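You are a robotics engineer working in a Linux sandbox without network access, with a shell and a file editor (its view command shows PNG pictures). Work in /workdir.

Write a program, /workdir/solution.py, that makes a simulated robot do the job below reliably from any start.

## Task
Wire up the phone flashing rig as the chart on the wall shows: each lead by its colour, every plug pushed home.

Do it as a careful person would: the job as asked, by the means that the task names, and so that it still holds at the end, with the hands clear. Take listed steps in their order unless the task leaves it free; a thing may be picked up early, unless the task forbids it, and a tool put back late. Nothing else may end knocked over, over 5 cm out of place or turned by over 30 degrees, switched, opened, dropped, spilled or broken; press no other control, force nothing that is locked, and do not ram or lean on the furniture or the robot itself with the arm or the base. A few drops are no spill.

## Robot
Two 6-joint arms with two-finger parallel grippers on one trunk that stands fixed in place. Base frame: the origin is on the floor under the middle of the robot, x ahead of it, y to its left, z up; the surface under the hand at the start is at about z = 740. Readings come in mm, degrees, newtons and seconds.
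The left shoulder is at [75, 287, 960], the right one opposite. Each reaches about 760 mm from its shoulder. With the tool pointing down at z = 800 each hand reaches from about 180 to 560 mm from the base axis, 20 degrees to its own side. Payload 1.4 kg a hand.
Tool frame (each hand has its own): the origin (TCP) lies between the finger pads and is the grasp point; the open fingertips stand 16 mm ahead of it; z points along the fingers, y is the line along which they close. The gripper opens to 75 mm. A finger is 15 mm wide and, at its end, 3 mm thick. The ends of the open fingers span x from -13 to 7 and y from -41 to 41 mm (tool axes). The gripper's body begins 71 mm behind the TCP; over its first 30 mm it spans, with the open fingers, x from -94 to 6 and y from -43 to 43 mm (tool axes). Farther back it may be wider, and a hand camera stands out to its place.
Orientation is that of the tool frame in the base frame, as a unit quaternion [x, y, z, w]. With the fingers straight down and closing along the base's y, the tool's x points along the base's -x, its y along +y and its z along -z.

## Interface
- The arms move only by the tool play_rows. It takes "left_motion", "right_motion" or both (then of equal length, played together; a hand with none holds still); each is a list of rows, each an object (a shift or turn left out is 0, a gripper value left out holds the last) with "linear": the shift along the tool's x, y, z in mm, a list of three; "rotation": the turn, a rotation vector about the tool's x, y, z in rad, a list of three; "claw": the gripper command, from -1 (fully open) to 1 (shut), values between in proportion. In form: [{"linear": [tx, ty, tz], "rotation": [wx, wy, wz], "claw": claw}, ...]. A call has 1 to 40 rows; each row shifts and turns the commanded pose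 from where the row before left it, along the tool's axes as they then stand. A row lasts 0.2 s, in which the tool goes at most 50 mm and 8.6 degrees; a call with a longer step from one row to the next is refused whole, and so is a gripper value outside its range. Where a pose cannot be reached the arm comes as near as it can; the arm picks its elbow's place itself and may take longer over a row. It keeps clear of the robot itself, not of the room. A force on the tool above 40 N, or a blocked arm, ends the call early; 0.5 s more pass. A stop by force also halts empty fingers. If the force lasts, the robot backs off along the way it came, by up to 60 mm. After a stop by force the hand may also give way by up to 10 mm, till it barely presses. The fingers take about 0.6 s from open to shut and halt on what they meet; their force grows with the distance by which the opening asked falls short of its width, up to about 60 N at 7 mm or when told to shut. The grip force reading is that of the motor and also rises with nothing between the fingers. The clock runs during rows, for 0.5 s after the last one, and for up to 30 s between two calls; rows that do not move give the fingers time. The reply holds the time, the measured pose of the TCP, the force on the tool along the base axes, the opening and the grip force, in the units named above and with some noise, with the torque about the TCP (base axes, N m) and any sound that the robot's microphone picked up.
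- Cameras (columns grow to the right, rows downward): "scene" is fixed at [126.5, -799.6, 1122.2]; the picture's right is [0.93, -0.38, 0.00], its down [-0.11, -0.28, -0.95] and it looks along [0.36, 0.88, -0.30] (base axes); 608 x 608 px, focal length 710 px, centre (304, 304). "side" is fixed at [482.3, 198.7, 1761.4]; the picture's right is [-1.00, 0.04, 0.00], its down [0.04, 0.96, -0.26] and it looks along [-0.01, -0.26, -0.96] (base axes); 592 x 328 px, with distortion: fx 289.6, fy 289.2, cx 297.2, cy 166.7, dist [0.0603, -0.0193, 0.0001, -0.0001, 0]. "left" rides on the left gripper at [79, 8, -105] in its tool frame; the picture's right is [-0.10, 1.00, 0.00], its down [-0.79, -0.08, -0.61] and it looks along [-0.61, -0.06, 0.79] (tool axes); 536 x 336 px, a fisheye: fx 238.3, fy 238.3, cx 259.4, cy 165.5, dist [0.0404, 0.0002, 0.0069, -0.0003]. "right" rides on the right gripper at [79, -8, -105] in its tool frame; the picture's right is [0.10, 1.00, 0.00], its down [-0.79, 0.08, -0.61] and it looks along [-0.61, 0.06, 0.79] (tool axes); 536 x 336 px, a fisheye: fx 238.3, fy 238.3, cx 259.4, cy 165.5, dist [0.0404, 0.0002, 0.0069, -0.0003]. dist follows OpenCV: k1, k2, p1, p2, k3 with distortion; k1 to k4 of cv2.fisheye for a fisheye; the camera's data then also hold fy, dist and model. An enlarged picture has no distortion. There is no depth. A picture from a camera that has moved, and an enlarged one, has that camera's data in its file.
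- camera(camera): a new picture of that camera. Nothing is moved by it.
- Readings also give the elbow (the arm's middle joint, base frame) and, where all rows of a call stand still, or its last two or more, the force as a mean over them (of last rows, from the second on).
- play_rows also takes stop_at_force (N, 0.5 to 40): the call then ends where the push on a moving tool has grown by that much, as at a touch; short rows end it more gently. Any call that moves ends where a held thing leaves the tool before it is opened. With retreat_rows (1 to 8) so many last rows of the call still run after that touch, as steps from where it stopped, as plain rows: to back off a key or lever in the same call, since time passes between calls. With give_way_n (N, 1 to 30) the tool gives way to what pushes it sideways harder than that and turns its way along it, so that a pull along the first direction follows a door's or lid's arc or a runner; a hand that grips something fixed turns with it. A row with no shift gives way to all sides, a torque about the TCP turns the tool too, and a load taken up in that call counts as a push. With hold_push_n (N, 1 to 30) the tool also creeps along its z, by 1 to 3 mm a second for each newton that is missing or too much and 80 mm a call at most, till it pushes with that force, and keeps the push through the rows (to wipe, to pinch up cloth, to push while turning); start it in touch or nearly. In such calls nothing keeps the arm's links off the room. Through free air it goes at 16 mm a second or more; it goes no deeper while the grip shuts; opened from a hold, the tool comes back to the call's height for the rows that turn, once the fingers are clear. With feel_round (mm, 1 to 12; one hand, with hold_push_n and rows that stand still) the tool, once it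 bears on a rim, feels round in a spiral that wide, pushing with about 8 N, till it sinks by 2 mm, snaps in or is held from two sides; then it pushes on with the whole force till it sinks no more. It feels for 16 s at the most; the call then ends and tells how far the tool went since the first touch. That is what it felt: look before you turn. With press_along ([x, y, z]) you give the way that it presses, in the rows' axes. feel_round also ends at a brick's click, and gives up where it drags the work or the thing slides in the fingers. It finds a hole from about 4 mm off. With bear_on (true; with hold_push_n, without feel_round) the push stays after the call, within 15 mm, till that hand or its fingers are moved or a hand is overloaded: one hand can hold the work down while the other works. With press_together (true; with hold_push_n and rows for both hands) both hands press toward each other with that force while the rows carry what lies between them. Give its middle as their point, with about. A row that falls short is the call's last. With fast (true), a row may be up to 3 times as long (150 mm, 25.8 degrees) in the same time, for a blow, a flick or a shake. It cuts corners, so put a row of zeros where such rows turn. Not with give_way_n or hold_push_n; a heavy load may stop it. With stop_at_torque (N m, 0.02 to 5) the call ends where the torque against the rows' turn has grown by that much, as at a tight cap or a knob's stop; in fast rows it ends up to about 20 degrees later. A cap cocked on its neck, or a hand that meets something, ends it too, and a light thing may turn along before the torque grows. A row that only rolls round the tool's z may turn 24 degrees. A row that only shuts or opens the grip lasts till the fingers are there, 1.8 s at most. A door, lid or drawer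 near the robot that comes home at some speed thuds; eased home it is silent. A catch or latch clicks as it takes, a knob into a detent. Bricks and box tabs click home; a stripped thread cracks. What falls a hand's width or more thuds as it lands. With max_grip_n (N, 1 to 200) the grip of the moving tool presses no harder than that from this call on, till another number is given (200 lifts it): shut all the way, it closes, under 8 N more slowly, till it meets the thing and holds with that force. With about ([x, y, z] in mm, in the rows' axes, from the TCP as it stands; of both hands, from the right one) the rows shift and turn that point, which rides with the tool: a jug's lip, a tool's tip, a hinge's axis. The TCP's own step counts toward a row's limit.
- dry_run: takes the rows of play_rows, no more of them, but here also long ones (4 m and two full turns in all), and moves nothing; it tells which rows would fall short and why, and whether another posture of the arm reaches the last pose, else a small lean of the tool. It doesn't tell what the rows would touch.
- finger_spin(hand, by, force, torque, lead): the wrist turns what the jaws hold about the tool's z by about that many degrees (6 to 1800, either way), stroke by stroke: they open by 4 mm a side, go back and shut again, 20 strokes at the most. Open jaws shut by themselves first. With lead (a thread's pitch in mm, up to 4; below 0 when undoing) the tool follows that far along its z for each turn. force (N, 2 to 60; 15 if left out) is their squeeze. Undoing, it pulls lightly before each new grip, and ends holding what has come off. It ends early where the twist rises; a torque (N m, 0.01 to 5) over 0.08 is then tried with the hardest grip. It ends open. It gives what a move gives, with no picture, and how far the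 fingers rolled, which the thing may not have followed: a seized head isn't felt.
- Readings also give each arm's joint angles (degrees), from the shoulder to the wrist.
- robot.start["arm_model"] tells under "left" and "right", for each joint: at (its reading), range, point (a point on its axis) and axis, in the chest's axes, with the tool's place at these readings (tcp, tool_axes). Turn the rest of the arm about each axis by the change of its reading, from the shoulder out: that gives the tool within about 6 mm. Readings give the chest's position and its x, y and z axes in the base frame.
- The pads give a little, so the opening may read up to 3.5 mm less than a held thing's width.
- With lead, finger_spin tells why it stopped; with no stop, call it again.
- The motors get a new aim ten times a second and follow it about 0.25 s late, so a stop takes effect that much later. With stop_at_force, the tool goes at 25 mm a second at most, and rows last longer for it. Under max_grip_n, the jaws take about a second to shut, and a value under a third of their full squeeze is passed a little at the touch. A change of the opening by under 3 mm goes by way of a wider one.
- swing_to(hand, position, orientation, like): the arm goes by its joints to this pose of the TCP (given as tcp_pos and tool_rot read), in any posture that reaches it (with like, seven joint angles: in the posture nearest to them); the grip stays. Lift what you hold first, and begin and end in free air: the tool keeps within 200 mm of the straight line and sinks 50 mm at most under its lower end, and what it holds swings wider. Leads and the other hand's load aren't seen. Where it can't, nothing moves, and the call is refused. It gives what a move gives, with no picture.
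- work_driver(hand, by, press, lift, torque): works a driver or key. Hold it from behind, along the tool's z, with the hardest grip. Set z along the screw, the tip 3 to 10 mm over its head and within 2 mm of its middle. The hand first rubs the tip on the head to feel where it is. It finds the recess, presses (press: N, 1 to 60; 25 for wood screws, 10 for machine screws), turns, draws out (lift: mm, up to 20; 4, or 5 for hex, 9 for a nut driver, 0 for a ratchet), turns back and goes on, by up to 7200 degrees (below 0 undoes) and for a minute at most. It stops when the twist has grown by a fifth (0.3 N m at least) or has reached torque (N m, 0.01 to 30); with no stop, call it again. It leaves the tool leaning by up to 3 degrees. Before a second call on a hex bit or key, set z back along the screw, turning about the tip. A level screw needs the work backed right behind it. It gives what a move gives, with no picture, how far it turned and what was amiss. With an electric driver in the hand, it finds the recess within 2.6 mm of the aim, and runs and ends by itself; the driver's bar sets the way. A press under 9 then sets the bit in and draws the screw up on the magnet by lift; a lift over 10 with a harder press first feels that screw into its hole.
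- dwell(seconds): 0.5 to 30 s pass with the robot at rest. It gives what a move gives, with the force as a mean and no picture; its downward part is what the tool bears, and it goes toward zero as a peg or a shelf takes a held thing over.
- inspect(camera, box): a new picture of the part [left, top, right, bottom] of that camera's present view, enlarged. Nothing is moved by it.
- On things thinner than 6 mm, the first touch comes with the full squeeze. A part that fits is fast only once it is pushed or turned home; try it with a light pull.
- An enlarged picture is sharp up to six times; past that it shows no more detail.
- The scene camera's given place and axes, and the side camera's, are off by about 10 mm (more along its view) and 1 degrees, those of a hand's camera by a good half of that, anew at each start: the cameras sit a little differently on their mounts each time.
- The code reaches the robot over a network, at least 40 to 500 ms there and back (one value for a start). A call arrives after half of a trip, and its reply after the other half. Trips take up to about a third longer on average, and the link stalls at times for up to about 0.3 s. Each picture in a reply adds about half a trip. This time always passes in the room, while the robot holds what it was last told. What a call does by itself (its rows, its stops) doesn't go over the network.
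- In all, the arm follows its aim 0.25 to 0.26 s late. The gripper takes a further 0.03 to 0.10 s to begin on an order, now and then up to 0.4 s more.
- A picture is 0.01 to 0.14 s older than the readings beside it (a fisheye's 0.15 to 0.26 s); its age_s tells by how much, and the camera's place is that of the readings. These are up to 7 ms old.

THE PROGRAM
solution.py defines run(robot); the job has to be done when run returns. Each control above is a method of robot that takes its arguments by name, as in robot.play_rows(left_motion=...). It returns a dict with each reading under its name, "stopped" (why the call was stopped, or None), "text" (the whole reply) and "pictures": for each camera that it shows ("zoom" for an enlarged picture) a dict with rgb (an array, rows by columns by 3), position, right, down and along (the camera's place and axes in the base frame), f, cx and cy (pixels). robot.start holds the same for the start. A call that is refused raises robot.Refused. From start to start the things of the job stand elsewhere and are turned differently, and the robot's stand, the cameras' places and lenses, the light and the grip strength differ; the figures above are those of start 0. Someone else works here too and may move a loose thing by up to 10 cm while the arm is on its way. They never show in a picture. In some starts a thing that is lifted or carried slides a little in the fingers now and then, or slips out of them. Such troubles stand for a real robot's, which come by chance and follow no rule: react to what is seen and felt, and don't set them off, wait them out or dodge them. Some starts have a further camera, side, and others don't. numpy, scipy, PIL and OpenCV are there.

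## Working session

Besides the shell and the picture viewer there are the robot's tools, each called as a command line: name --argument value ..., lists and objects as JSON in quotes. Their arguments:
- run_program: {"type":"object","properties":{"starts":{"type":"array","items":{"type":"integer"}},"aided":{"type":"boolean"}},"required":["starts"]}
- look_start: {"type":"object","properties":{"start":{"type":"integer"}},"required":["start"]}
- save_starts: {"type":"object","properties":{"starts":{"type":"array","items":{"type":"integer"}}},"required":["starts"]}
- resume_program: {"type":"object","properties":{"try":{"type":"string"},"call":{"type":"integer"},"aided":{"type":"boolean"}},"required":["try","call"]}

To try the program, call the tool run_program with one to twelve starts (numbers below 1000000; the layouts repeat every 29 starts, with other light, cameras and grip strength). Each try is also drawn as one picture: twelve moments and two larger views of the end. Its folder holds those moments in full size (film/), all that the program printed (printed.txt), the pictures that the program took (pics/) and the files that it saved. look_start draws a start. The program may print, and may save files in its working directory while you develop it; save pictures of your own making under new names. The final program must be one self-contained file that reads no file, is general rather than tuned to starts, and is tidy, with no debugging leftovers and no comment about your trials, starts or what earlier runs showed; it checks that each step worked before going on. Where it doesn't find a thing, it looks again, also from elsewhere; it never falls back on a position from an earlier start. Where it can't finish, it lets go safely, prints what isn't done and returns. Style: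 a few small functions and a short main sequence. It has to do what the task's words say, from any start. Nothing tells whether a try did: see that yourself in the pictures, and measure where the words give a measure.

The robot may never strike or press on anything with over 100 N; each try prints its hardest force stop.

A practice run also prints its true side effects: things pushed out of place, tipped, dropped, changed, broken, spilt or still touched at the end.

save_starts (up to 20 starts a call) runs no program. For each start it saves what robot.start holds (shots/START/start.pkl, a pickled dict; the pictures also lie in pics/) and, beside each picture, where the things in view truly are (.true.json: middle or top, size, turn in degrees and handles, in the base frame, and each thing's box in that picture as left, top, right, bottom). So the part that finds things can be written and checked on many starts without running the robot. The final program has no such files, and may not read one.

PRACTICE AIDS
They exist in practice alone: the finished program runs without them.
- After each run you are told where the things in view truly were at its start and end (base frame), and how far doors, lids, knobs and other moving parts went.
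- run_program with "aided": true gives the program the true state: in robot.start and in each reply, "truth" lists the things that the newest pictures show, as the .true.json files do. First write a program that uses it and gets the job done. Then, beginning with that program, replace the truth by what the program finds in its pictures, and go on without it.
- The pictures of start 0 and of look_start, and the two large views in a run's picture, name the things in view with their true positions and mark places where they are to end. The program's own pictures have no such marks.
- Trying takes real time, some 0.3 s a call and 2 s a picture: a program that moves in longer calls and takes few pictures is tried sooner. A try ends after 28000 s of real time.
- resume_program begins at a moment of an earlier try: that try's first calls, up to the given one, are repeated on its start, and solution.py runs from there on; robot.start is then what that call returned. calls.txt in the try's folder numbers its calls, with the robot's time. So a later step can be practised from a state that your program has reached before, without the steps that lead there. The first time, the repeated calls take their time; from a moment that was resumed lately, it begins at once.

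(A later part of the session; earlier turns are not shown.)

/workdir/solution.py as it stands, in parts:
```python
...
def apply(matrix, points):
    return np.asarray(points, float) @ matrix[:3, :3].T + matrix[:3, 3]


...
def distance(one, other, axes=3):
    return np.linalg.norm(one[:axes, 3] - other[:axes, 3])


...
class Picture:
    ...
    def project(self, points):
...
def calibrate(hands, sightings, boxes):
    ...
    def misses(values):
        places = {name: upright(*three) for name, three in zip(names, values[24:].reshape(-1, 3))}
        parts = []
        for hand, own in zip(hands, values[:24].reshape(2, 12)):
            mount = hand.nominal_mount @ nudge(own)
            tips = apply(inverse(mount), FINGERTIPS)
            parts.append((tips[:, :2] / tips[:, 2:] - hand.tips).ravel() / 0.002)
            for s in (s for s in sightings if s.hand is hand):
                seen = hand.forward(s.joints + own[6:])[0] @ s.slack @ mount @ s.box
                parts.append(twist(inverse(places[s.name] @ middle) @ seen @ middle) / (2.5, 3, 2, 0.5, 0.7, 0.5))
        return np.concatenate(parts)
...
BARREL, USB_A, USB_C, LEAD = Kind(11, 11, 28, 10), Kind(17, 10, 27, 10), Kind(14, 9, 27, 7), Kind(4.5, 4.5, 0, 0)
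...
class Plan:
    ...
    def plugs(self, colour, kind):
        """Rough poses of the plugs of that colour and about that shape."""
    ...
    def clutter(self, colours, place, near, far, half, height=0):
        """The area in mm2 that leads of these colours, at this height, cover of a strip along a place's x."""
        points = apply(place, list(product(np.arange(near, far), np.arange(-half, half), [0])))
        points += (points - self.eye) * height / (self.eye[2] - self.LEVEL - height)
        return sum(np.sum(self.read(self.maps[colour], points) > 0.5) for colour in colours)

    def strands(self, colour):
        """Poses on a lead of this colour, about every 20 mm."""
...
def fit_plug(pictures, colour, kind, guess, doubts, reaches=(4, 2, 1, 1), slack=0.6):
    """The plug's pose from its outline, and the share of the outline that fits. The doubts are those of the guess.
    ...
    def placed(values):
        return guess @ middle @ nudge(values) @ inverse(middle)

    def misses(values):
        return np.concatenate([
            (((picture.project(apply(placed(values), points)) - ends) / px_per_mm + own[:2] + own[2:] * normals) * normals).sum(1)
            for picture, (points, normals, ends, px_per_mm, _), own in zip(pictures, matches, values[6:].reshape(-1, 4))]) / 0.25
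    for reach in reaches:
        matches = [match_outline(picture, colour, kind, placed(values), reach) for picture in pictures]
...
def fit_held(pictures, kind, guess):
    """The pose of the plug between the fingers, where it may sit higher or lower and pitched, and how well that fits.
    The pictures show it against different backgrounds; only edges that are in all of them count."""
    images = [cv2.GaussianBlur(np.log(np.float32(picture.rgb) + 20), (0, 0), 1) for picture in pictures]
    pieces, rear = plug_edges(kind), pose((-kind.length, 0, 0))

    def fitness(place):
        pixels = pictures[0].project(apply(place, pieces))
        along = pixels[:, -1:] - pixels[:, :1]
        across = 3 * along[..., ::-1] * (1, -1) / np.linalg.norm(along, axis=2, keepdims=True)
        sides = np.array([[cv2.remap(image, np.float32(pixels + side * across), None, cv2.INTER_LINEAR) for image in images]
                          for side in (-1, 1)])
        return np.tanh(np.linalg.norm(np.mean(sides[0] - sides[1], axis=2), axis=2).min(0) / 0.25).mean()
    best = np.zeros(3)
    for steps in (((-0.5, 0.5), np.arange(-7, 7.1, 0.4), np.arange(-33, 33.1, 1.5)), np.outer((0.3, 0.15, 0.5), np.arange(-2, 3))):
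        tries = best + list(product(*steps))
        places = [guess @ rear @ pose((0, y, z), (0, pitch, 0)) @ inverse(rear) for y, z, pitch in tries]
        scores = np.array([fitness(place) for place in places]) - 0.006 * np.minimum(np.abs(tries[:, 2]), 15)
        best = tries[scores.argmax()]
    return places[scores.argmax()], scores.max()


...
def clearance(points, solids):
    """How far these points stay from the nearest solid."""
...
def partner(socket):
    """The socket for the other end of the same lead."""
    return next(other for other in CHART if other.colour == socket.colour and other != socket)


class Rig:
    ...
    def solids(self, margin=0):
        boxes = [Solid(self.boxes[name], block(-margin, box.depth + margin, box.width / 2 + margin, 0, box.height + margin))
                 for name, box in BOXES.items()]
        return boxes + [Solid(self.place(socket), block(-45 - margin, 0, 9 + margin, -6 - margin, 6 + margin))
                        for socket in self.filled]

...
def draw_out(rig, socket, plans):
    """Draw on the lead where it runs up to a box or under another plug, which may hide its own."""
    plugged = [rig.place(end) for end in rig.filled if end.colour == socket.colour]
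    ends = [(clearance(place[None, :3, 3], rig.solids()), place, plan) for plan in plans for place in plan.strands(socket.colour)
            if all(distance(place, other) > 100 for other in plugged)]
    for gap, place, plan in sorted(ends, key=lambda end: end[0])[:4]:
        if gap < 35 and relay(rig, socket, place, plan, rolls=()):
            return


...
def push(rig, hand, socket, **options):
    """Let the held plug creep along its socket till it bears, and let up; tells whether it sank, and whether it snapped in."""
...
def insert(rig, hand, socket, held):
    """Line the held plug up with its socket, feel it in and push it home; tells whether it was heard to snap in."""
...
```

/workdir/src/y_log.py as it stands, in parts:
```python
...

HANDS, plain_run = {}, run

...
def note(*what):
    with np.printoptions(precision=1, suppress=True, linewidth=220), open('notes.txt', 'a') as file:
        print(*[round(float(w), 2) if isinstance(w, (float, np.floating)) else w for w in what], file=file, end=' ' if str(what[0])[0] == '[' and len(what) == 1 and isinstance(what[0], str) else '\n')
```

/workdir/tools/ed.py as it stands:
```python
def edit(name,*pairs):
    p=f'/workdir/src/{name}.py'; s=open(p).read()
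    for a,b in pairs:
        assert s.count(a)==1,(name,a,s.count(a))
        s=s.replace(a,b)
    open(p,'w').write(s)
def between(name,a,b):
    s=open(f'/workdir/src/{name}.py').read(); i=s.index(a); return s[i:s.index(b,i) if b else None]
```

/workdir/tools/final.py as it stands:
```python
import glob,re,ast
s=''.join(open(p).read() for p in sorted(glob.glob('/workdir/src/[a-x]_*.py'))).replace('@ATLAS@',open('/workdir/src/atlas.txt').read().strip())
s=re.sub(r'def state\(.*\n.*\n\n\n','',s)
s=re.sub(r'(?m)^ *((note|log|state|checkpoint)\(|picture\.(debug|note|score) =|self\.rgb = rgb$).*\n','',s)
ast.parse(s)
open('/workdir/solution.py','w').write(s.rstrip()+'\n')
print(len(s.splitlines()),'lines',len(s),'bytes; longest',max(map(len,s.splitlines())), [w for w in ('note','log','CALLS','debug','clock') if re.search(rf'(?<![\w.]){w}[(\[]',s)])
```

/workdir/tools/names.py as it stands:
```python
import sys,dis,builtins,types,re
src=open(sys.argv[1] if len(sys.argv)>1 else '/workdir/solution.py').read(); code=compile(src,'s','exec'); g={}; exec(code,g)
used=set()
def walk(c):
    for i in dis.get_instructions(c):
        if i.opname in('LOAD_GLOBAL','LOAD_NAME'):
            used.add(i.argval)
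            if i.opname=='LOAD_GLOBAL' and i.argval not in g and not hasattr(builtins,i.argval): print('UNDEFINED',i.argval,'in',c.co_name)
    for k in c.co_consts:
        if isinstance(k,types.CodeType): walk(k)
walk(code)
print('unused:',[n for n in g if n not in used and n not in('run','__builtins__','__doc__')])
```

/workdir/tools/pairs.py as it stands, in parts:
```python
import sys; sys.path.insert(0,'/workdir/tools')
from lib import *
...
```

```bash
cd /workdir && sed -i "s/^HANDS, plain_run = {}, run/HANDS, plain_run = {}, globals().get('run')/" src/y_log.py && python3 tools/names.py && awk 'length>128{print FNR": "$0}' solution.py; sed -n '/^def carry/,$p' solution.py
```

```text
unused: []
653:             (((picture.project(apply(placed(values), points)) - ends) / px_per_mm + own[:2] + own[2:] * normals) * normals).sum(1)
654:             for picture, (points, normals, ends, px_per_mm, _), own in zip(pictures, matches, values[6:].reshape(-1, 4))]) / 0.25
687:     for steps in (((-0.5, 0.5), np.arange(-7, 7.1, 0.4), np.arange(-33, 33.1, 1.5)), np.outer((0.3, 0.15, 0.5), np.arange(-2, 3))):
716:     fingers = [(x, side * (gap / 2 + thick), z) for z, far, thick in sections for x in np.linspace(6, far, 4) for side in (-1, 1)]
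821:         seen[colour] = [plug for plug in plan.plugs(colour, BARREL if colour in ('red', 'orange') else USB_C) if plug[0, 3] > 228]
839:                 plug, share = fit_plug([picture], socket.colour, shape, plug, (4, 4, 2, 2, 2, 8), slack=0.6 if len(kinds) == 1 else 0.1)
848:     ends = [(clearance(place[None, :3, 3], rig.solids()), place, plan) for plan in plans for place in plan.strands(socket.colour)
884:     return np.r_[np.c_[along, across, np.cross(along, across), apply(held, (-17, 0, 0)) * (1, 0, 1) + 17 * along], [[0, 0, 0, 1]]]
964:                 and clearance(around(spot, 20), rig.solids()) > 25 and plan.clutter(COLOURS - {socket.colour}, spot, -45, 10, 26, 15) < 10
975:         slack = partner(socket) not in rig.filled or distance(place, anchor) > reach + 40 and distance(end, anchor) + 1.5 * reach < 430
1070:     """The tool's pose with the held plug's tip at this gap from the socket, aimed a little upward as the wrist gives under a push."""
def carry(rig, hand, socket, held):
    """Take the held plug to above its socket. It may be hoisted on the way: that draws the lead's other end
    out from under the leads that are already plugged in, which it would otherwise hook."""
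    hand.move(raised(hand.pose(), 60), step=10, tries=1)
    inward = (before(rig, socket, held, 120) - hand.pose())[:2, 3]
    way = [shifted(hand.pose(), (*inward * min(1, 60 / np.linalg.norm(inward)), CLEAR - hand.pose()[2, 3]))]
    way += [place @ inverse(held) for place in rig.hoists(socket)]
    goal = before(rig, socket, held, 45)
    for place in way + [shifted(goal, (0, 0, CLEAR - goal[2, 3]))]:
        hand.move(place, step=12, tries=2)
        if not holds(hand, socket.kind):
            raise Trouble('the plug slipped')


def check_hold(rig, hand, socket, held):
    """The plug's pose in the tool's frame, as the camera now shows it."""
    pictures, tip = [], np.array([socket.kind.tip, 0, 0])
    box = hand.box_round(around(hand.pose() @ held, 20))
    for rise in (16, -5):
        hand.move(before(rig, socket, held, 30, rise), 4)
        if not holds(hand, socket.kind):
            raise Trouble('the plug slipped')
        pictures.append(Picture(hand.enlarge(box), hand.mount))
    seen, score = fit_held(pictures, socket.kind, held)
    change = inverse(held) @ seen
    if score > 0.4:
        held = held @ (change if abs(twist(change)[4]) > 6 else pose(apply(change, tip) - tip))
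    if not 32 < np.degrees(np.arcsin(held[2, 0])) < 62:
        raise Trouble('the plug has turned in the fingers')
    return held


def push(rig, hand, socket, **options):
    """Let the held plug creep along its socket till it bears, and let up; tells whether it sank, and whether it snapped in."""
    place = rig.place(socket)
    stop = hand.play([{}] * 8, hold_push_n=12, press_along=(place[:3, 0] @ hand.pose()[:3, :3]).tolist(), **options)
    snapped = hand.heard('snap')
    hand.let_up(place[:3, 3])
    return 'sank' in str(stop), snapped


def press(rig, hand, socket):
    """Press the held plug along its socket, harder and harder, and let up; tells whether it snapped in."""
    place, start = rig.place(socket), hand.pose()
    for force in (10, 16, 20, 24):
        hand.exert(force * place[:3, 0], place[:3, 3])
        snapped = hand.heard('snap')
        if snapped or distance(start, hand.pose()) > 10:
            break
    hand.let_up(place[:3, 3])
    return snapped


def line_up(rig, hand, socket, held, rise, aside):
    """Bring the held plug's tip up to its socket, by sight, as the joints have play that the readings do not show.
    The aim is a little high, because a tip that meets the panel slides down it."""
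    sighted = False
    for stage, gaps in enumerate([(18, 12, 10), (8, 6, 5), (3.5, 2)] + [(1.5,)] * 5):
        sighted |= resight(rig, hand, socket.box, (3, 1) if stage else (8, 3, 1))
        _, y, z = apply(inverse(rig.place(socket)) @ hand.pose() @ held, (socket.kind.tip, 0, 0))
        if stage > 2 and abs(y - aside) < 0.6 and abs(z - rise) < 1.1:
            break
        for gap in gaps:
            hand.move(before(rig, socket, held, gap, rise, aside), tries=1)
    if not sighted:
        raise Trouble('the socket cannot be seen')


def sunk(rig, hand, socket, held):
    """How far the held plug's tip shows to be behind the panel, and how far off the socket's axis."""
    if not resight(rig, hand, socket.box, (8, 3, 1)):
        return 0, 0
    x, y, z = apply(inverse(rig.place(socket)) @ hand.pose() @ held, (-17, 0, 0))
    return x + 17 + socket.kind.tip, np.hypot(y, z)


def draw_back(rig, hand, socket, held, depth):
    """Draw the held plug back from the panel; tells whether it came free. If the box comes along, both are put back."""
    start = hand.pose()
    hand.play(hand.rows_to(shifted(start, -18 * rig.place(socket)[:3, 0]), 6) + [{}])
    free = not hand.heard('snap') and sunk(rig, hand, socket, held)[0] < depth - 11
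    if not free:
        hand.play(hand.rows_to(start, 6) + [{}])
        hand.let_up(rig.place(socket)[:3, 3])
    return free


def release(rig, hand, socket):
    hand.grip(socket.kind.width + 12)
    hand.move(shifted(hand.pose(), rig.place(socket)[:3, :3] @ (-15, 0, 50)), step=15, tries=1)


def insert(rig, hand, socket, held):
    """Line the held plug up with its socket, feel it in and push it home; tells whether it was heard to snap in."""
    track_box(rig, hand, socket.box)
    hand.travel(before(rig, socket, held, 40, 16), 6)
    for rise, aside in ((2.5, 0), (3.5, 0), (3, 0.8), (3, -0.8)):
        held = check_hold(rig, hand, socket, held)
        line_up(rig, hand, socket, held, rise, aside)
        sank, snapped = push(rig, hand, socket, feel_round=3)
        depth, off = (np.inf, 0) if snapped else sunk(rig, hand, socket, held)
        if (sank or depth > 1.5) and off < 4.5:
            snapped = snapped or press(rig, hand, socket)
            snapped |= push(rig, hand, socket)[1]
        elif draw_back(rig, hand, socket, held, depth):
            held = held @ pose((-np.clip(depth - 1.5, 0, 5), 0, 0))
            continue
        release(rig, hand, socket)
        return snapped
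    raise Trouble('the plug would not go in')


def connect(rig, socket, failures):
    """Fetch the socket's plug and plug it in; if that fails, lay it back on the table."""
    plug, plan, hand, grasp, hemmed = reach_plug(rig, socket, failures)
    tool = hold(socket.kind, grasp)
    rig.call(hand).grip(opening(socket.kind, grasp))
    source = sight_plug(rig, hand, socket, plug, tool) @ tool
    if hemmed:
        part_leads(hand, source, socket.kind.height + 3)
    pinch(hand, source, 0)
    source = hand.pose()
    if not holds(hand, socket.kind):
        on_edge, twisted = holds(hand, edgewise(socket.kind)), partner(socket) in rig.filled and failures % 2 == 0
        let_go(hand)
        if on_edge:
            relay(rig, socket, plug, plan, (0,) if twisted else (52, -52))
        raise Trouble('the fingers did not shut on the plug as they should')
    try:
        carry(rig, hand, socket, squared(inverse(tool)))
        rig.filled[socket] = insert(rig, hand, socket, squared(inverse(tool)))
    except Trouble as trouble:
        if hand.reading('finger_gap') > 1:
            hand.travel(raised(source, 60))
            set_down(hand, source)
        raise
    if not rig.filled[socket]:
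        secure(rig, socket)


def seen_seated(rig, hand, socket):
    """The pose of the plug in the socket's frame, as seen from two sides, or None if none shows there."""
    pictures = []
    for yaw in (25, -25, 0):
        if len(pictures) < 2:
            views = [rig.place(socket) @ aimed((-35 - back, 0, 75 + back), yaw, 35) for back in range(0, 50, 8)]
            hand.travel(max(views, key=lambda view: min(18, clearance(apply(view, gripper(75)), rig.solids()))), 6)
            if hand.reading('finger_gap') < 70:
                hand.grip(75)
            track_box(rig, hand, socket.box)
            if resight(rig, hand, socket.box, (2, 1)):
                picture = hand.zoom(around(rig.place(socket), 24))
                pictures.append(Picture(picture.data, inverse(rig.place(socket)) @ picture.pose))
    if not pictures:
        raise Trouble('the socket cannot be seen')
    plug, share = fit_plug(pictures, socket.colour, socket.kind, pose(), (12, 6, 6, 40, 20, 20), (8, 4, 2, 1, 1), 0.8)
    return plug if share > 0.55 else None


def reseat(rig, hand, socket, plug, stiff):
    """Grip a plug that stands at this pose in the socket's frame, and push it home."""
    hand.grip(socket.kind.width + 14)
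    for height, within in ((40, 6), (20, 2), (8, 3), (0, 1.5)):
        hand.move(rig.place(socket) @ pose(plug[:3, 3] + (0, 0, height)) @ hold(socket.kind, GRASPS[0]), within, tries=3)
        if height > 10:
            resight(rig, hand, socket.box, (8, 3, 1))
    hand.grip(0)
    if holds(hand, socket.kind):
        if stiff:
            press(rig, hand, socket)
        push(rig, hand, socket)
    release(rig, hand, socket)


def secure(rig, socket):
    """Look whether the socket's plug is there and home, and push it again if it stands out."""
    hand = rig.call(rig.pluggers(socket)[0])
    for pushes in range(4):
        plug = seen_seated(rig, hand, socket)
        if plug is None:
            del rig.filled[socket]
            return
        proud = -plug[0, 3] - socket.gap
        rig.filled[socket] = proud < 0.7 and np.hypot(*plug[1:3, 3]) < 2.5
        if rig.filled[socket] or pushes == 3:
            return
        reseat(rig, hand, socket, plug, pushes > 0 and proud > 1.2)


# ---------------------------------------------------------------- the job

def free_hands(hands):
    """Open both hands and take them clear of the work."""
    for hand in hands:
        for step in (lambda: hand.grip(min(75, hand.reading('finger_gap') + 14)), lambda: rest(hand)):
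            try:
                step()
            except Trouble as trouble:
                print(trouble)


def attempt(rig, step, socket, *more):
    """Do a step at a socket; if it goes wrong, let go and tell so."""
    try:
        step(rig, socket, *more)
        return True
    except Trouble as trouble:
        print(f'{socket.label}: {trouble}')
        free_hands(rig.hands)
        return False


def wire(rig):
    """Fill the sockets, look them all over, and do again what is amiss."""
    failures = dict.fromkeys(CHART, 0)
    for _ in range(3):
        for socket, _ in product(CHART, range(3)):
            if socket not in rig.filled and not attempt(rig, connect, socket, failures[socket]):
                failures[socket] += 1
        for socket in sorted(rig.filled, key=lambda socket: rig.place(socket)[1, 3]):
            attempt(rig, secure, socket)
        if all(map(rig.filled.get, CHART)):
            return


def run(robot):
    hands, rig = (Hand(robot, 'left'), Hand(robot, 'right')), None
    try:
        rig = Rig(hands, survey(hands))
        wire(rig)
    except (Trouble, robot.Refused) as trouble:
        print(f'Stopped: {trouble}')
    free_hands(hands)
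    missing = [f'{socket.colour} lead to {socket.label}' for socket in CHART if rig is None or not rig.filled.get(socket)]
    print(f'Not done: {", ".join(missing)}.' if missing else 'All four leads are plugged in as the chart shows.')
```

```bash
cd /workdir && cat > /tmp/e5.py <<'EOF'
import sys; sys.path.insert(0,'/workdir/tools')
from ed import *
edit('i_insert',("""    except Trouble as trouble:
        note('trouble in insert', trouble, hand""","""    except Trouble:
        note('trouble in insert', hand"""),
("The tool's pose with the held plug's tip at this gap from the socket, aimed a little upward as the wrist gives under a push.",
 "The tool's pose with the held plug's tip at this gap from the socket. It aims a little upward, as the wrist gives."))
edit('g_find',
("""    plugged = [rig.place(end) for end in rig.filled if end.colour == socket.colour]
    ends = [(clearance(place[None, :3, 3], rig.solids()), place, plan) for plan in plans for place in plan.strands(socket.colour)
            if all(distance(place, other) > 100 for other in plugged)]
""","""    ends = [(clearance(place[None, :3, 3], rig.solids()), place, plan)
            for plan in plans for place in plan.strands(socket.colour)
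            if all(distance(place, rig.place(end)) > 100 for end in (socket, partner(socket)))]
"""),
("""        seen[colour] = [plug for plug in plan.plugs(colour, BARREL if colour in ('red', 'orange') else USB_C) if plug[0, 3] > 228]
""","""        shape = BARREL if colour in ('red', 'orange') else USB_C
        seen[colour] = [plug for plug in plan.plugs(colour, shape) if plug[0, 3] > 228]
"""),
("""                plug, share = fit_plug([picture], socket.colour, shape, plug, (4, 4, 2, 2, 2, 8), slack=0.6 if len(kinds) == 1 else 0.1)
""","""                plug, share = fit_plug([picture], socket.colour, shape, plug, (4, 4, 2, 2, 2, 8),
                                       slack=0.6 if len(kinds) == 1 else 0.1)
"""))
edit('e_plug',
("""        return np.concatenate([
            (((picture.project(apply(placed(values), points)) - ends) / px_per_mm + own[:2] + own[2:] * normals) * normals).sum(1)
            for picture, (points, normals, ends, px_per_mm, _), own in zip(pictures, matches, values[6:].reshape(-1, 4))]) / 0.25
""","""        parts = []
        for picture, (points, normals, ends, px_per_mm, _), own in zip(pictures, matches, values[6:].reshape(-1, 4)):
            off = (picture.project(apply(placed(values), points)) - ends) / px_per_mm + own[:2] + own[2:] * normals
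            parts.append((off * normals).sum(1) / 0.25)
        return np.concatenate(parts)
"""),
("""    best = np.zeros(3)
    for steps in (((-0.5, 0.5), np.arange(-7, 7.1, 0.4), np.arange(-33, 33.1, 1.5)), np.outer((0.3, 0.15, 0.5), np.arange(-2, 3))):
""","""    best, coarse = np.zeros(3), ((-0.5, 0.5), np.arange(-7, 7.1, 0.4), np.arange(-33, 33.1, 1.5))
    for steps in (coarse, np.outer((0.3, 0.15, 0.5), np.arange(-2, 3))):
"""))
edit('f_plan',("""    fingers = [(x, side * (gap / 2 + thick), z) for z, far, thick in sections for x""","""    fingers = [(x, side * (gap / 2 + thick), z)
               for z, far, thick in sections for x"""))
edit('h_take',
("""    return np.r_[np.c_[along, across, np.cross(along, across), apply(held, (-17, 0, 0)) * (1, 0, 1) + 17 * along], [[0, 0, 0, 1]]]
""","""    front = apply(held, (-17, 0, 0)) * (1, 0, 1) + 17 * along
    return np.r_[np.c_[along, across, np.cross(along, across), front], [[0, 0, 0, 1]]]
"""),
("rig.solids()) > 25 and plan.clutter(","rig.solids()) > 25\n                and plan.clutter("),
("""        slack = partner(socket) not in rig.filled or distance(place, anchor) > reach + 40 and distance(end, anchor) + 1.5 * reach < 430
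        if slack and 35""","""        slack = distance(place, anchor) > reach + 40 and distance(end, anchor) + 1.5 * reach < 430
        if (slack or partner(socket) not in rig.filled) and 35"""))
EOF
python3 /tmp/e5.py && python3 tools/final.py && python3 tools/names.py && cp solution.py final036.py && rm -rf src035 && cp -r src src036
```

```text
1315 lines 66460 bytes; longest 128 []
unused: []
```

run_program --starts '[199,200,201,202,203,204,205,206,207,208,209,210]'

```text
start 199: the program ran to its end; ended at 938 s after 688 calls; force stops 0; side effects: none; picture: runs/036_start199/film.png
truly, at the start (base frame, mm): red lead middle [455.0, 185.0, 742.0]; red plug middle [445.0, 432.0, 745.0], turned 2.0 degrees; red plug middle [466.0, -61.0, 745.0], turned -178.0 degrees; orange lead middle [372.0, 139.0, 742.0]; orange plug middle [375.0, 386.0, 745.0], turned 0.0 degrees; orange plug middle [372.0, -108.0, 745.0], turned 180.0 degrees; white lead middle [432.0, 2.0, 742.0]; white plug middle [416.0, 249.0, 745.0], turned 4.0 degrees; white plug middle [447.0, -242.0, 744.0], turned -176.0 degrees; green lead middle [299.0, 36.0, 742.0]; green plug middle [287.0, 281.0, 744.0], turned 3.0 degrees; green plug middle [310.0, -210.0, 745.0], turned -177.0 degrees; bench supply middle [549.0, 136.0, 795.0], turned -89.0 degrees; current meter middle [544.0, 290.0, 788.0], turned -87.0 degrees; phone cradle middle [559.0, -40.0, 776.0], turned -90.0 degrees; flashing unit middle [545.0, -191.0, 783.0], turned -85.0 degrees
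truly, at the end (base frame, mm): red lead middle [349.0, 220.0, 756.0]; red plug middle [469.0, 318.0, 776.0], turned -87.0 degrees; red plug middle [463.0, 171.0, 776.0], turned -90.0 degrees; orange lead middle [357.0, 118.0, 757.0]; orange plug middle [472.0, 253.0, 776.0], turned -86.0 degrees; orange plug middle [474.0, -4.0, 767.0], turned -92.0 degrees; white lead middle [354.0, -43.0, 758.0]; white plug middle [464.0, 99.0, 777.0], turned -91.0 degrees; white plug middle [466.0, -164.0, 776.0], turned -85.0 degrees; green lead middle [352.0, -161.0, 763.0]; green plug middle [473.0, -63.0, 803.0], turned -87.0 degrees; green plug middle [473.0, -231.0, 775.0], turned -86.0 degrees; current meter middle [545.0, 290.0, 788.0], turned -87.0 degrees; flashing unit middle [545.0, -191.0, 782.0], turned -85.0 degrees; bench supply middle [549.0, 136.0, 795.0], turned -89.0 degrees; phone cradle middle [559.0, -40.0, 776.0], turned -90.0 degrees
flasher DATA: the plug has turned in the fingers
All four leads are plugged in as the chart shows.

start 200: the program ran to its end; ended at 899 s after 705 calls; force stops 0; side effects: none; picture: runs/036_start200/film.png
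truly, at the start (base frame, mm): red lead middle [480.0, 167.0, 742.0]; red plug middle [473.0, 413.0, 745.0], turned 2.0 degrees; red plug middle [487.0, -80.0, 745.0], turned -178.0 degrees; orange lead middle [373.0, 202.0, 743.0]; orange plug middle [402.0, 446.0, 745.0], turned 0.0 degrees; orange plug middle [343.0, -43.0, 745.0], turned 173.0 degrees; white lead middle [402.0, 135.0, 743.0]; white plug middle [358.0, 374.0, 745.0], turned 10.0 degrees; white plug middle [457.0, -99.0, 746.0], turned -174.0 degrees; green lead middle [435.0, 18.0, 743.0]; green plug middle [405.0, 257.0, 744.0], turned 21.0 degrees; green plug middle [460.0, -227.0, 745.0], turned -173.0 degrees; current meter middle [590.0, 343.0, 788.0], turned -85.0 degrees; bench supply middle [601.0, 181.0, 795.0], turned -96.0 degrees
truly, at the end (base frame, mm): red lead middle [393.0, 288.0, 755.0]; red plug middle [513.0, 369.0, 776.0], turned -85.0 degrees; red plug middle [521.0, 225.0, 776.0], turned -96.0 degrees; orange lead middle [400.0, 171.0, 754.0]; orange plug middle [519.0, 305.0, 776.0], turned -85.0 degrees; orange plug middle [510.0, 45.0, 766.0], turned -90.0 degrees; white lead middle [398.0, 20.0, 756.0]; white plug middle [512.0, 154.0, 777.0], turned -97.0 degrees; white plug middle [503.0, -118.0, 776.0], turned -83.0 degrees; green lead middle [389.0, -84.0, 764.0]; green plug middle [509.0, -13.0, 803.0], turned -89.0 degrees; green plug middle [510.0, -184.0, 776.0], turned -87.0 degrees; current meter middle [591.0, 343.0, 788.0], turned -85.0 degrees; bench supply middle [601.0, 181.0, 795.0], turned -96.0 degrees; flashing unit middle [582.0, -145.0, 783.0], turned -85.0 degrees
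All four leads are plugged in as the chart shows.

start 201: the program ran to its end; ended at 1640 s after 1198 calls; force stops 0; side effects: none; picture: runs/036_start201/film.png
truly, at the start (base frame, mm): red lead middle [480.0, 152.0, 742.0]; red plug middle [470.0, 399.0, 745.0], turned 2.0 degrees; red plug middle [490.0, -94.0, 745.0], turned -178.0 degrees; orange lead middle [400.0, 106.0, 742.0]; orange plug middle [389.0, 352.0, 745.0], turned 3.0 degrees; orange plug middle [411.0, -140.0, 745.0], turned -177.0 degrees; white lead middle [439.0, -43.0, 742.0]; white plug middle [448.0, 204.0, 745.0], turned -2.0 degrees; white plug middle [429.0, -288.0, 744.0], turned 178.0 degrees; green lead middle [393.0, -113.0, 742.0]; green plug middle [393.0, 132.0, 744.0], turned 1.0 degrees; green plug middle [392.0, -359.0, 745.0], turned 180.0 degrees; phone cradle middle [604.0, -86.0, 776.0], turned -92.0 degrees; flashing unit middle [593.0, -245.0, 783.0], turned -85.0 degrees; bench supply middle [601.0, 82.0, 795.0], turned -88.0 degrees; current meter middle [603.0, 245.0, 788.0], turned -89.0 degrees
truly, at the end (base frame, mm): red lead middle [401.0, 185.0, 755.0]; red plug middle [529.0, 276.0, 776.0], turned -90.0 degrees; red plug middle [515.0, 115.0, 776.0], turned -87.0 degrees; orange lead middle [411.0, 83.0, 755.0]; orange plug middle [530.0, 212.0, 777.0], turned -90.0 degrees; orange plug middle [521.0, -48.0, 766.0], turned -90.0 degrees; white lead middle [403.0, -81.0, 758.0]; white plug middle [517.0, 45.0, 776.0], turned -93.0 degrees; white plug middle [515.0, -217.0, 775.0], turned -86.0 degrees; green lead middle [413.0, -165.0, 781.0]; green plug middle [518.0, -106.0, 804.0], turned 91.0 degrees; green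 plug middle [521.0, -284.0, 777.0], turned -86.0 degrees; current meter middle [604.0, 245.0, 788.0], turned -89.0 degrees; flashing unit middle [593.0, -245.0, 782.0], turned -85.0 degrees; bench supply middle [601.0, 82.0, 795.0], turned -88.0 degrees; phone cradle middle [604.0, -86.0, 776.0], turned -92.0 degrees
supply USB: the plug would not go in
All four leads are plugged in as the chart shows.

start 202: the program ran to its end; ended at 1067 s after 814 calls; force stops 0; side effects: none; picture: runs/036_start202/film.png
truly, at the start (base frame, mm): red lead middle [440.0, 127.0, 743.0]; red plug middle [444.0, 373.0, 745.0], turned -1.0 degrees; red plug middle [424.0, -119.0, 746.0], turned 169.0 degrees; orange lead middle [343.0, 63.0, 742.0]; orange plug middle [314.0, 308.0, 745.0], turned 7.0 degrees; orange plug middle [376.0, -182.0, 745.0], turned -173.0 degrees; white lead middle [405.0, 34.0, 742.0]; white plug middle [353.0, 276.0, 745.0], turned 12.0 degrees; white plug middle [455.0, -205.0, 744.0], turned -169.0 degrees; green lead middle [257.0, 48.0, 742.0]; green plug middle [274.0, 292.0, 744.0], turned -4.0 degrees; green plug middle [239.0, -198.0, 745.0], turned 176.0 degrees; bench supply middle [559.0, 85.0, 795.0], turned -90.0 degrees; current meter middle [570.0, 250.0, 788.0], turned -90.0 degrees; flashing unit middle [553.0, -260.0, 783.0], turned -89.0 degrees; phone cradle middle [559.0, -90.0, 776.0], turned -90.0 degrees
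truly, at the end (base frame, mm): red lead middle [362.0, 207.0, 754.0]; red plug middle [496.0, 282.0, 776.0], turned -90.0 degrees; red plug middle [475.0, 121.0, 776.0], turned -90.0 degrees; orange lead middle [373.0, 86.0, 755.0]; orange plug middle [495.0, 218.0, 776.0], turned -90.0 degrees; orange plug middle [474.0, -53.0, 766.0], turned -92.0 degrees; white lead middle [365.0, -91.0, 756.0]; white plug middle [474.0, 50.0, 776.0], turned -93.0 degrees; white plug middle [476.0, -227.0, 776.0], turned -89.0 degrees; green lead middle [355.0, -201.0, 764.0]; green plug middle [473.0, -111.0, 803.0], turned -91.0 degrees; green plug middle [479.0, -296.0, 776.0], turned -88.0 degrees; flashing unit middle [553.0, -260.0, 782.0], turned -89.0 degrees; current meter middle [570.0, 250.0, 788.0], turned -90.0 degrees; phone cradle middle [559.0, -90.0, 776.0], turned -90.0 degrees; bench supply middle [559.0, 85.0, 795.0], turned -90.0 degrees
All four leads are plugged in as the chart shows.

start 203: the program ran to its end; ended at 1354 s after 1104 calls; force stops 0; side effects: none; picture: runs/036_start203/film.png
truly, at the start (base frame, mm): red lead middle [422.0, 3.0, 743.0]; red plug middle [410.0, 248.0, 745.0], turned 2.0 degrees; red plug middle [437.0, -243.0, 745.0], turned -179.0 degrees; orange lead middle [330.0, 87.0, 742.0]; orange plug middle [336.0, 334.0, 745.0], turned -1.0 degrees; orange plug middle [328.0, -160.0, 745.0], turned 179.0 degrees; white lead middle [404.0, -100.0, 742.0]; white plug middle [426.0, 145.0, 745.0], turned -9.0 degrees; white plug middle [394.0, -345.0, 744.0], turned 178.0 degrees; green lead middle [304.0, -5.0, 743.0]; green plug middle [338.0, 238.0, 746.0], turned -13.0 degrees; green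 plug middle [279.0, -251.0, 745.0], turned 174.0 degrees; phone cradle middle [546.0, -128.0, 776.0], turned -86.0 degrees; bench supply middle [559.0, 35.0, 795.0], turned -90.0 degrees; flashing unit middle [550.0, -313.0, 783.0], turned -107.0 degrees; current meter middle [560.0, 186.0, 788.0], turned -86.0 degrees
truly, at the end (base frame, mm): red lead middle [358.0, 119.0, 756.0]; red plug middle [484.0, 213.0, 777.0], turned -88.0 degrees; red plug middle [472.0, 66.0, 776.0], turned -90.0 degrees; orange lead middle [359.0, 33.0, 755.0]; orange plug middle [488.0, 149.0, 776.0], turned -87.0 degrees; orange plug middle [460.0, -98.0, 766.0], turned -86.0 degrees; white lead middle [443.0, -108.0, 764.0]; white plug middle [474.0, -5.0, 776.0], turned 88.0 degrees; white plug middle [486.0, -259.0, 777.0], turned 76.0 degrees; green lead middle [345.0, -219.0, 775.0]; green plug middle [462.0, -156.0, 802.0], turned 94.0 degrees; green plug middle [468.0, -324.0, 776.0], turned -105.0 degrees; flashing unit middle [550.0, -313.0, 782.0], turned -107.0 degrees; current meter middle [561.0, 185.0, 788.0], turned -86.0 degrees; phone cradle middle [546.0, -128.0, 776.0], turned -86.0 degrees; bench supply middle [558.0, 32.0, 795.0], turned -88.0 degrees
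supply USB: its plug lies out of reach
supply USB: its plug lies out of reach
All four leads are plugged in as the chart shows.

start 204: the program ran to its end; ended at 1764 s after 1289 calls; force stops 0; side effects: none; picture: runs/036_start204/film.png
truly, at the start (base frame, mm): red lead middle [441.0, 160.0, 742.0]; red plug middle [468.0, 396.0, 745.0], turned -24.0 degrees; red plug middle [450.0, -84.0, 745.0], turned 177.0 degrees; orange lead middle [419.0, 31.0, 744.0]; orange plug middle [481.0, 266.0, 745.0], turned -3.0 degrees; orange plug middle [363.0, -203.0, 745.0], turned 178.0 degrees; white lead middle [432.0, -79.0, 742.0]; white plug middle [402.0, 165.0, 745.0], turned 5.0 degrees; white plug middle [457.0, -323.0, 744.0], turned -172.0 degrees; green lead middle [289.0, -26.0, 742.0]; green plug middle [313.0, 218.0, 744.0], turned -6.0 degrees; green plug middle [265.0, -272.0, 745.0], turned 174.0 degrees; bench supply middle [559.0, 85.0, 795.0], turned -90.0 degrees; current meter middle [563.0, 257.0, 788.0], turned -94.0 degrees; phone cradle middle [559.0, -90.0, 776.0], turned -90.0 degrees; flashing unit middle [562.0, -255.0, 783.0], turned -95.0 degrees
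truly, at the end (base frame, mm): red lead middle [367.0, 189.0, 756.0]; red plug middle [492.0, 288.0, 776.0], turned -91.0 degrees; red plug middle [474.0, 121.0, 776.0], turned -90.0 degrees; orange lead middle [371.0, 78.0, 758.0]; orange plug middle [492.0, 223.0, 776.0], turned -88.0 degrees; orange plug middle [475.0, -54.0, 767.0], turned -89.0 degrees; white lead middle [368.0, -92.0, 755.0]; white plug middle [474.0, 49.0, 777.0], turned -90.0 degrees; white plug middle [489.0, -215.0, 775.0], turned -94.0 degrees; green lead middle [368.0, -160.0, 765.0]; green plug middle [474.0, -110.0, 803.0], turned -94.0 degrees; green plug middle [485.0, -283.0, 776.0], turned -94.0 degrees; current meter middle [566.0, 255.0, 788.0], turned -91.0 degrees; flashing unit middle [562.0, -255.0, 782.0], turned -95.0 degrees; bench supply middle [559.0, 85.0, 795.0], turned -90.0 degrees; phone cradle middle [560.0, -90.0, 776.0], turned -90.0 degrees
flasher DATA: the plug slipped
cradle PHONE: the fingers did not shut on the plug as they should
cradle PHONE: the fingers did not shut on the plug as they should
All four leads are plugged in as the chart shows.

start 205: the program ran to its end; ended at 1040 s after 727 calls; force stops 0; side effects: none; picture: runs/036_start205/film.png
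truly, at the start (base frame, mm): red lead middle [427.0, 95.0, 742.0]; red plug middle [421.0, 342.0, 745.0], turned 1.0 degrees; red plug middle [434.0, -151.0, 745.0], turned -179.0 degrees; orange lead middle [342.0, 151.0, 742.0]; orange plug middle [315.0, 396.0, 745.0], turned 7.0 degrees; orange plug middle [372.0, -94.0, 745.0], turned -173.0 degrees; white lead middle [416.0, -15.0, 742.0]; white plug middle [409.0, 231.0, 745.0], turned 1.0 degrees; white plug middle [421.0, -260.0, 744.0], turned -179.0 degrees; green lead middle [317.0, -15.0, 742.0]; green plug middle [301.0, 230.0, 744.0], turned 4.0 degrees; green plug middle [332.0, -261.0, 745.0], turned -176.0 degrees; bench supply middle [538.0, 143.0, 795.0], turned -85.0 degrees; current meter middle [560.0, 297.0, 788.0], turned -89.0 degrees; phone cradle middle [559.0, -40.0, 776.0], turned -90.0 degrees; flashing unit middle [551.0, -190.0, 783.0], turned -90.0 degrees
truly, at the end (base frame, mm): red lead middle [351.0, 236.0, 755.0]; red plug middle [485.0, 327.0, 776.0], turned -89.0 degrees; red plug middle [451.0, 172.0, 776.0], turned -85.0 degrees; orange lead middle [367.0, 117.0, 761.0]; orange plug middle [486.0, 262.0, 776.0], turned -86.0 degrees; orange plug middle [475.0, -5.0, 766.0], turned -88.0 degrees; white lead middle [351.0, -36.0, 758.0]; white plug middle [456.0, 100.0, 777.0], turned -87.0 degrees; white plug middle [476.0, -156.0, 776.0], turned -89.0 degrees; green lead middle [352.0, -140.0, 762.0]; green plug middle [474.0, -62.0, 802.0], turned -90.0 degrees; green plug middle [476.0, -223.0, 776.0], turned -90.0 degrees; current meter middle [560.0, 297.0, 788.0], turned -89.0 degrees; flashing unit middle [552.0, -190.0, 783.0], turned -90.0 degrees; bench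 supply middle [538.0, 143.0, 795.0], turned -85.0 degrees; phone cradle middle [560.0, -40.0, 776.0], turned -90.0 degrees
supply USB: the plug slipped
All four leads are plugged in as the chart shows.

start 206: the program ran to its end; ended at 1536 s after 928 calls; force stops 0; side effects: none; picture: runs/036_start206/film.png
truly, at the start (base frame, mm): red lead middle [447.0, -13.0, 742.0]; red plug middle [458.0, 234.0, 745.0], turned -3.0 degrees; red plug middle [436.0, -259.0, 745.0], turned 177.0 degrees; orange lead middle [358.0, -76.0, 742.0]; orange plug middle [332.0, 169.0, 745.0], turned 6.0 degrees; orange plug middle [384.0, -321.0, 745.0], turned -174.0 degrees; white lead middle [414.0, -191.0, 742.0]; white plug middle [405.0, 56.0, 745.0], turned 2.0 degrees; white plug middle [422.0, -436.0, 744.0], turned -178.0 degrees; green lead middle [354.0, -207.0, 742.0]; green plug middle [317.0, 35.0, 744.0], turned 14.0 degrees; green plug middle [376.0, -453.0, 745.0], turned -176.0 degrees; phone cradle middle [554.0, -179.0, 776.0], turned -86.0 degrees; bench supply middle [547.0, -19.0, 795.0], turned -95.0 degrees; current meter middle [552.0, 148.0, 788.0], turned -79.0 degrees; flashing unit middle [538.0, -339.0, 783.0], turned -100.0 degrees
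truly, at the end (base frame, mm): red lead middle [373.0, 80.0, 757.0]; red plug middle [496.0, 193.0, 776.0], turned -90.0 degrees; red plug middle [466.0, 25.0, 776.0], turned -97.0 degrees; orange lead middle [373.0, -19.0, 762.0]; orange plug middle [495.0, 129.0, 777.0], turned -92.0 degrees; orange plug middle [468.0, -149.0, 766.0], turned -86.0 degrees; white lead middle [346.0, -169.0, 756.0]; white plug middle [459.0, -49.0, 776.0], turned -90.0 degrees; white plug middle [469.0, -292.0, 776.0], turned -100.0 degrees; green lead middle [340.0, -279.0, 764.0]; green plug middle [470.0, -207.0, 803.0], turned -87.0 degrees; green plug middle [458.0, -360.0, 776.0], turned -100.0 degrees; flashing unit middle [538.0, -339.0, 782.0], turned -100.0 degrees; phone cradle middle [554.0, -179.0, 776.0], turned -86.0 degrees; current meter middle [570.0, 161.0, 788.0], turned -90.0 degrees; bench supply middle [547.0, -19.0, 795.0], turned -95.0 degrees
All four leads are plugged in as the chart shows.

start 207: the program ran to its end; ended at 1163 s after 913 calls; force stops 1, the hardest at 40 N; side effects: none; picture: runs/036_start207/film.png
truly, at the start (base frame, mm): red lead middle [435.0, 156.0, 743.0]; red plug middle [443.0, 403.0, 745.0], turned 0.0 degrees; red plug middle [440.0, -90.0, 746.0], turned -174.0 degrees; orange lead middle [325.0, 39.0, 742.0]; orange plug middle [347.0, 285.0, 745.0], turned -5.0 degrees; orange plug middle [305.0, -207.0, 745.0], turned 175.0 degrees; white lead middle [417.0, 7.0, 742.0]; white plug middle [412.0, 254.0, 745.0], turned 1.0 degrees; white plug middle [420.0, -238.0, 744.0], turned -179.0 degrees; green lead middle [437.0, -121.0, 742.0]; green plug middle [457.0, 123.0, 744.0],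 turned -2.0 degrees; green plug middle [417.0, -366.0, 745.0], turned 176.0 degrees; flashing unit middle [539.0, -250.0, 783.0], turned -94.0 degrees; current meter middle [552.0, 251.0, 788.0], turned -85.0 degrees
truly, at the end (base frame, mm): red lead middle [348.0, 185.0, 755.0]; red plug middle [470.0, 256.0, 776.0], turned -78.0 degrees; red plug middle [475.0, 120.0, 776.0], turned -89.0 degrees; orange lead middle [426.0, 3.0, 783.0]; orange plug middle [485.0, 194.0, 776.0], turned -78.0 degrees; orange plug middle [464.0, -51.0, 766.0], turned -82.0 degrees; white lead middle [354.0, -83.0, 756.0]; white plug middle [475.0, 46.0, 776.0], turned -85.0 degrees; white plug middle [466.0, -211.0, 776.0], turned -94.0 degrees; green lead middle [391.0, -158.0, 764.0]; green plug middle [469.0, -107.0, 804.0], turned -86.0 degrees; green plug middle [463.0, -279.0, 776.0], turned -94.0 degrees; flashing unit middle [539.0, -250.0, 782.0], turned -94.0 degrees; current meter middle [550.0, 242.0, 788.0], turned -77.0 degrees; bench supply middle [560.0, 84.0, 795.0], turned -90.0 degrees; phone cradle middle [552.0, -75.0, 776.0], turned -83.0 degrees
flasher DATA: its plug lies out of reach
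cradle PHONE: the fingers did not shut on the plug as they should
All four leads are plugged in as the chart shows.

start 208: the program ran to its end; ended at 1122 s after 792 calls; force stops 0; side effects: none; picture: runs/036_start208/film.png
truly, at the start (base frame, mm): red lead middle [423.0, 25.0, 743.0]; red plug middle [384.0, 266.0, 745.0], turned 4.0 degrees; red plug middle [443.0, -217.0, 745.0], turned 172.0 degrees; orange lead middle [353.0, -8.0, 742.0]; orange plug middle [342.0, 238.0, 745.0], turned -2.0 degrees; orange plug middle [370.0, -254.0, 745.0], turned -177.0 degrees; white lead middle [414.0, -143.0, 742.0]; white plug middle [440.0, 101.0, 745.0], turned -9.0 degrees; white plug middle [417.0, -386.0, 744.0], turned -179.0 degrees; green lead middle [312.0, -90.0, 743.0]; green plug middle [352.0, 151.0, 745.0], turned -14.0 degrees; green plug middle [278.0, -334.0, 745.0], turned 172.0 degrees; phone cradle middle [559.0, -184.0, 776.0], turned -89.0 degrees; bench supply middle [540.0, -17.0, 795.0], turned -94.0 degrees; flashing unit middle [569.0, -360.0, 783.0], turned -90.0 degrees; current meter middle [561.0, 157.0, 788.0], turned -90.0 degrees
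truly, at the end (base frame, mm): red lead middle [360.0, 71.0, 755.0]; red plug middle [488.0, 177.0, 776.0], turned -86.0 degrees; red plug middle [464.0, -3.0, 776.0], turned -83.0 degrees; orange lead middle [370.0, -18.0, 755.0]; orange plug middle [493.0, 114.0, 777.0], turned -88.0 degrees; orange plug middle [475.0, -149.0, 766.0], turned -88.0 degrees; white lead middle [368.0, -221.0, 757.0]; white plug middle [472.0, -76.0, 777.0], turned -78.0 degrees; white plug middle [493.0, -326.0, 775.0], turned -91.0 degrees; green lead middle [367.0, -278.0, 764.0]; green plug middle [473.0, -205.0, 803.0], turned -93.0 degrees; green plug middle [494.0, -393.0, 776.0], turned -94.0 degrees; flashing unit middle [569.0, -360.0, 782.0], turned -90.0 degrees; phone cradle middle [559.0, -184.0, 776.0], turned -90.0 degrees; current meter middle [565.0, 152.0, 788.0], turned -85.0 degrees; bench supply middle [552.0, -29.0, 795.0], turned -83.0 degrees
cradle PHONE: the fingers did not shut on the plug as they should
All four leads are plugged in as the chart shows.

start 209: the program ran to its end; ended at 952 s after 652 calls; force stops 0; side effects: none; picture: runs/036_start209/film.png
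truly, at the start (base frame, mm): red lead middle [518.0, 62.0, 742.0]; red plug middle [552.0, 306.0, 745.0], turned -8.0 degrees; red plug middle [495.0, -183.0, 745.0], turned 175.0 degrees; orange lead middle [437.0, -61.0, 743.0]; orange plug middle [476.0, 180.0, 745.0], turned 2.0 degrees; orange plug middle [421.0, -299.0, 745.0], turned -168.0 degrees; white lead middle [458.0, -151.0, 743.0]; white plug middle [480.0, 86.0, 747.0], turned -24.0 degrees; white plug middle [497.0, -389.0, 744.0], turned -174.0 degrees; green lead middle [372.0, -162.0, 742.0]; green plug middle [308.0, 74.0, 744.0], turned 15.0 degrees; green plug middle [437.0, -400.0, 745.0], turned -165.0 degrees; phone cradle middle [594.0, -188.0, 776.0], turned -91.0 degrees; flashing unit middle [592.0, -351.0, 783.0], turned -85.0 degrees; bench supply middle [598.0, -12.0, 795.0], turned -81.0 degrees
truly, at the end (base frame, mm): red lead middle [425.0, 87.0, 758.0]; red plug middle [545.0, 187.0, 776.0], turned -91.0 degrees; red plug middle [509.0, 12.0, 777.0], turned -84.0 degrees; orange lead middle [422.0, -21.0, 753.0]; orange plug middle [545.0, 123.0, 776.0], turned -91.0 degrees; orange plug middle [511.0, -150.0, 766.0], turned -90.0 degrees; white lead middle [402.0, -205.0, 759.0]; white plug middle [519.0, -61.0, 777.0], turned -77.0 degrees; white plug middle [513.0, -325.0, 776.0], turned -84.0 degrees; green lead middle [394.0, -302.0, 763.0]; green plug middle [508.0, -207.0, 804.0], turned -91.0 degrees; green plug middle [520.0, -392.0, 776.0], turned -84.0 degrees; flashing unit middle [592.0, -352.0, 782.0], turned -85.0 degrees; phone cradle middle [595.0, -188.0, 776.0], turned -92.0 degrees; current meter middle [619.0, 155.0, 788.0], turned -90.0 degrees
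All four leads are plugged in as the chart shows.

start 210: the program ran to its end; ended at 1322 s after 892 calls; force stops 0; side effects: none; picture: runs/036_start210/film.png
truly, at the start (base frame, mm): red lead middle [480.0, -18.0, 743.0]; red plug middle [491.0, 228.0, 746.0], turned -2.0 degrees; red plug middle [444.0, -261.0, 746.0], turned 164.0 degrees; orange lead middle [423.0, 59.0, 743.0]; orange plug middle [407.0, 303.0, 745.0], turned -5.0 degrees; orange plug middle [487.0, -178.0, 746.0], turned -158.0 degrees; white lead middle [462.0, -92.0, 742.0]; white plug middle [452.0, 153.0, 745.0], turned 4.0 degrees; white plug middle [485.0, -334.0, 744.0], turned -179.0 degrees; green lead middle [370.0, -102.0, 743.0]; green plug middle [458.0, 121.0, 750.0], turned -37.0 degrees; green plug middle [329.0, -344.0, 745.0], turned 170.0 degrees; phone cradle middle [600.0, -146.0, 776.0], turned -90.0 degrees; flashing unit middle [596.0, -320.0, 783.0], turned -97.0 degrees; bench supply middle [591.0, 42.0, 795.0], turned -80.0 degrees
truly, at the end (base frame, mm): red lead middle [415.0, 117.0, 756.0]; red plug middle [545.0, 236.0, 776.0], turned -89.0 degrees; red plug middle [502.0, 64.0, 777.0], turned -84.0 degrees; orange lead middle [422.0, 21.0, 756.0]; orange plug middle [545.0, 171.0, 776.0], turned -87.0 degrees; orange plug middle [516.0, -109.0, 767.0], turned -90.0 degrees; white lead middle [406.0, -157.0, 755.0]; white plug middle [514.0, -9.0, 777.0], turned -77.0 degrees; white plug middle [524.0, -280.0, 776.0], turned -92.0 degrees; green lead middle [408.0, -216.0, 762.0]; green plug middle [514.0, -166.0, 803.0], turned -94.0 degrees; green plug middle [518.0, -346.0, 776.0], turned -96.0 degrees; flashing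 unit middle [596.0, -321.0, 783.0], turned -97.0 degrees; phone cradle middle [601.0, -146.0, 776.0], turned -90.0 degrees; current meter middle [620.0, 205.0, 788.0], turned -90.0 degrees
flasher DATA: the fingers did not shut on the plug as they should
flasher DATA: the fingers did not shut on the plug as they should
cradle PHONE: the fingers did not shut on the plug as they should
cradle PHONE: the fingers did not shut on the plug as they should
All four leads are plugged in as the chart shows.
```

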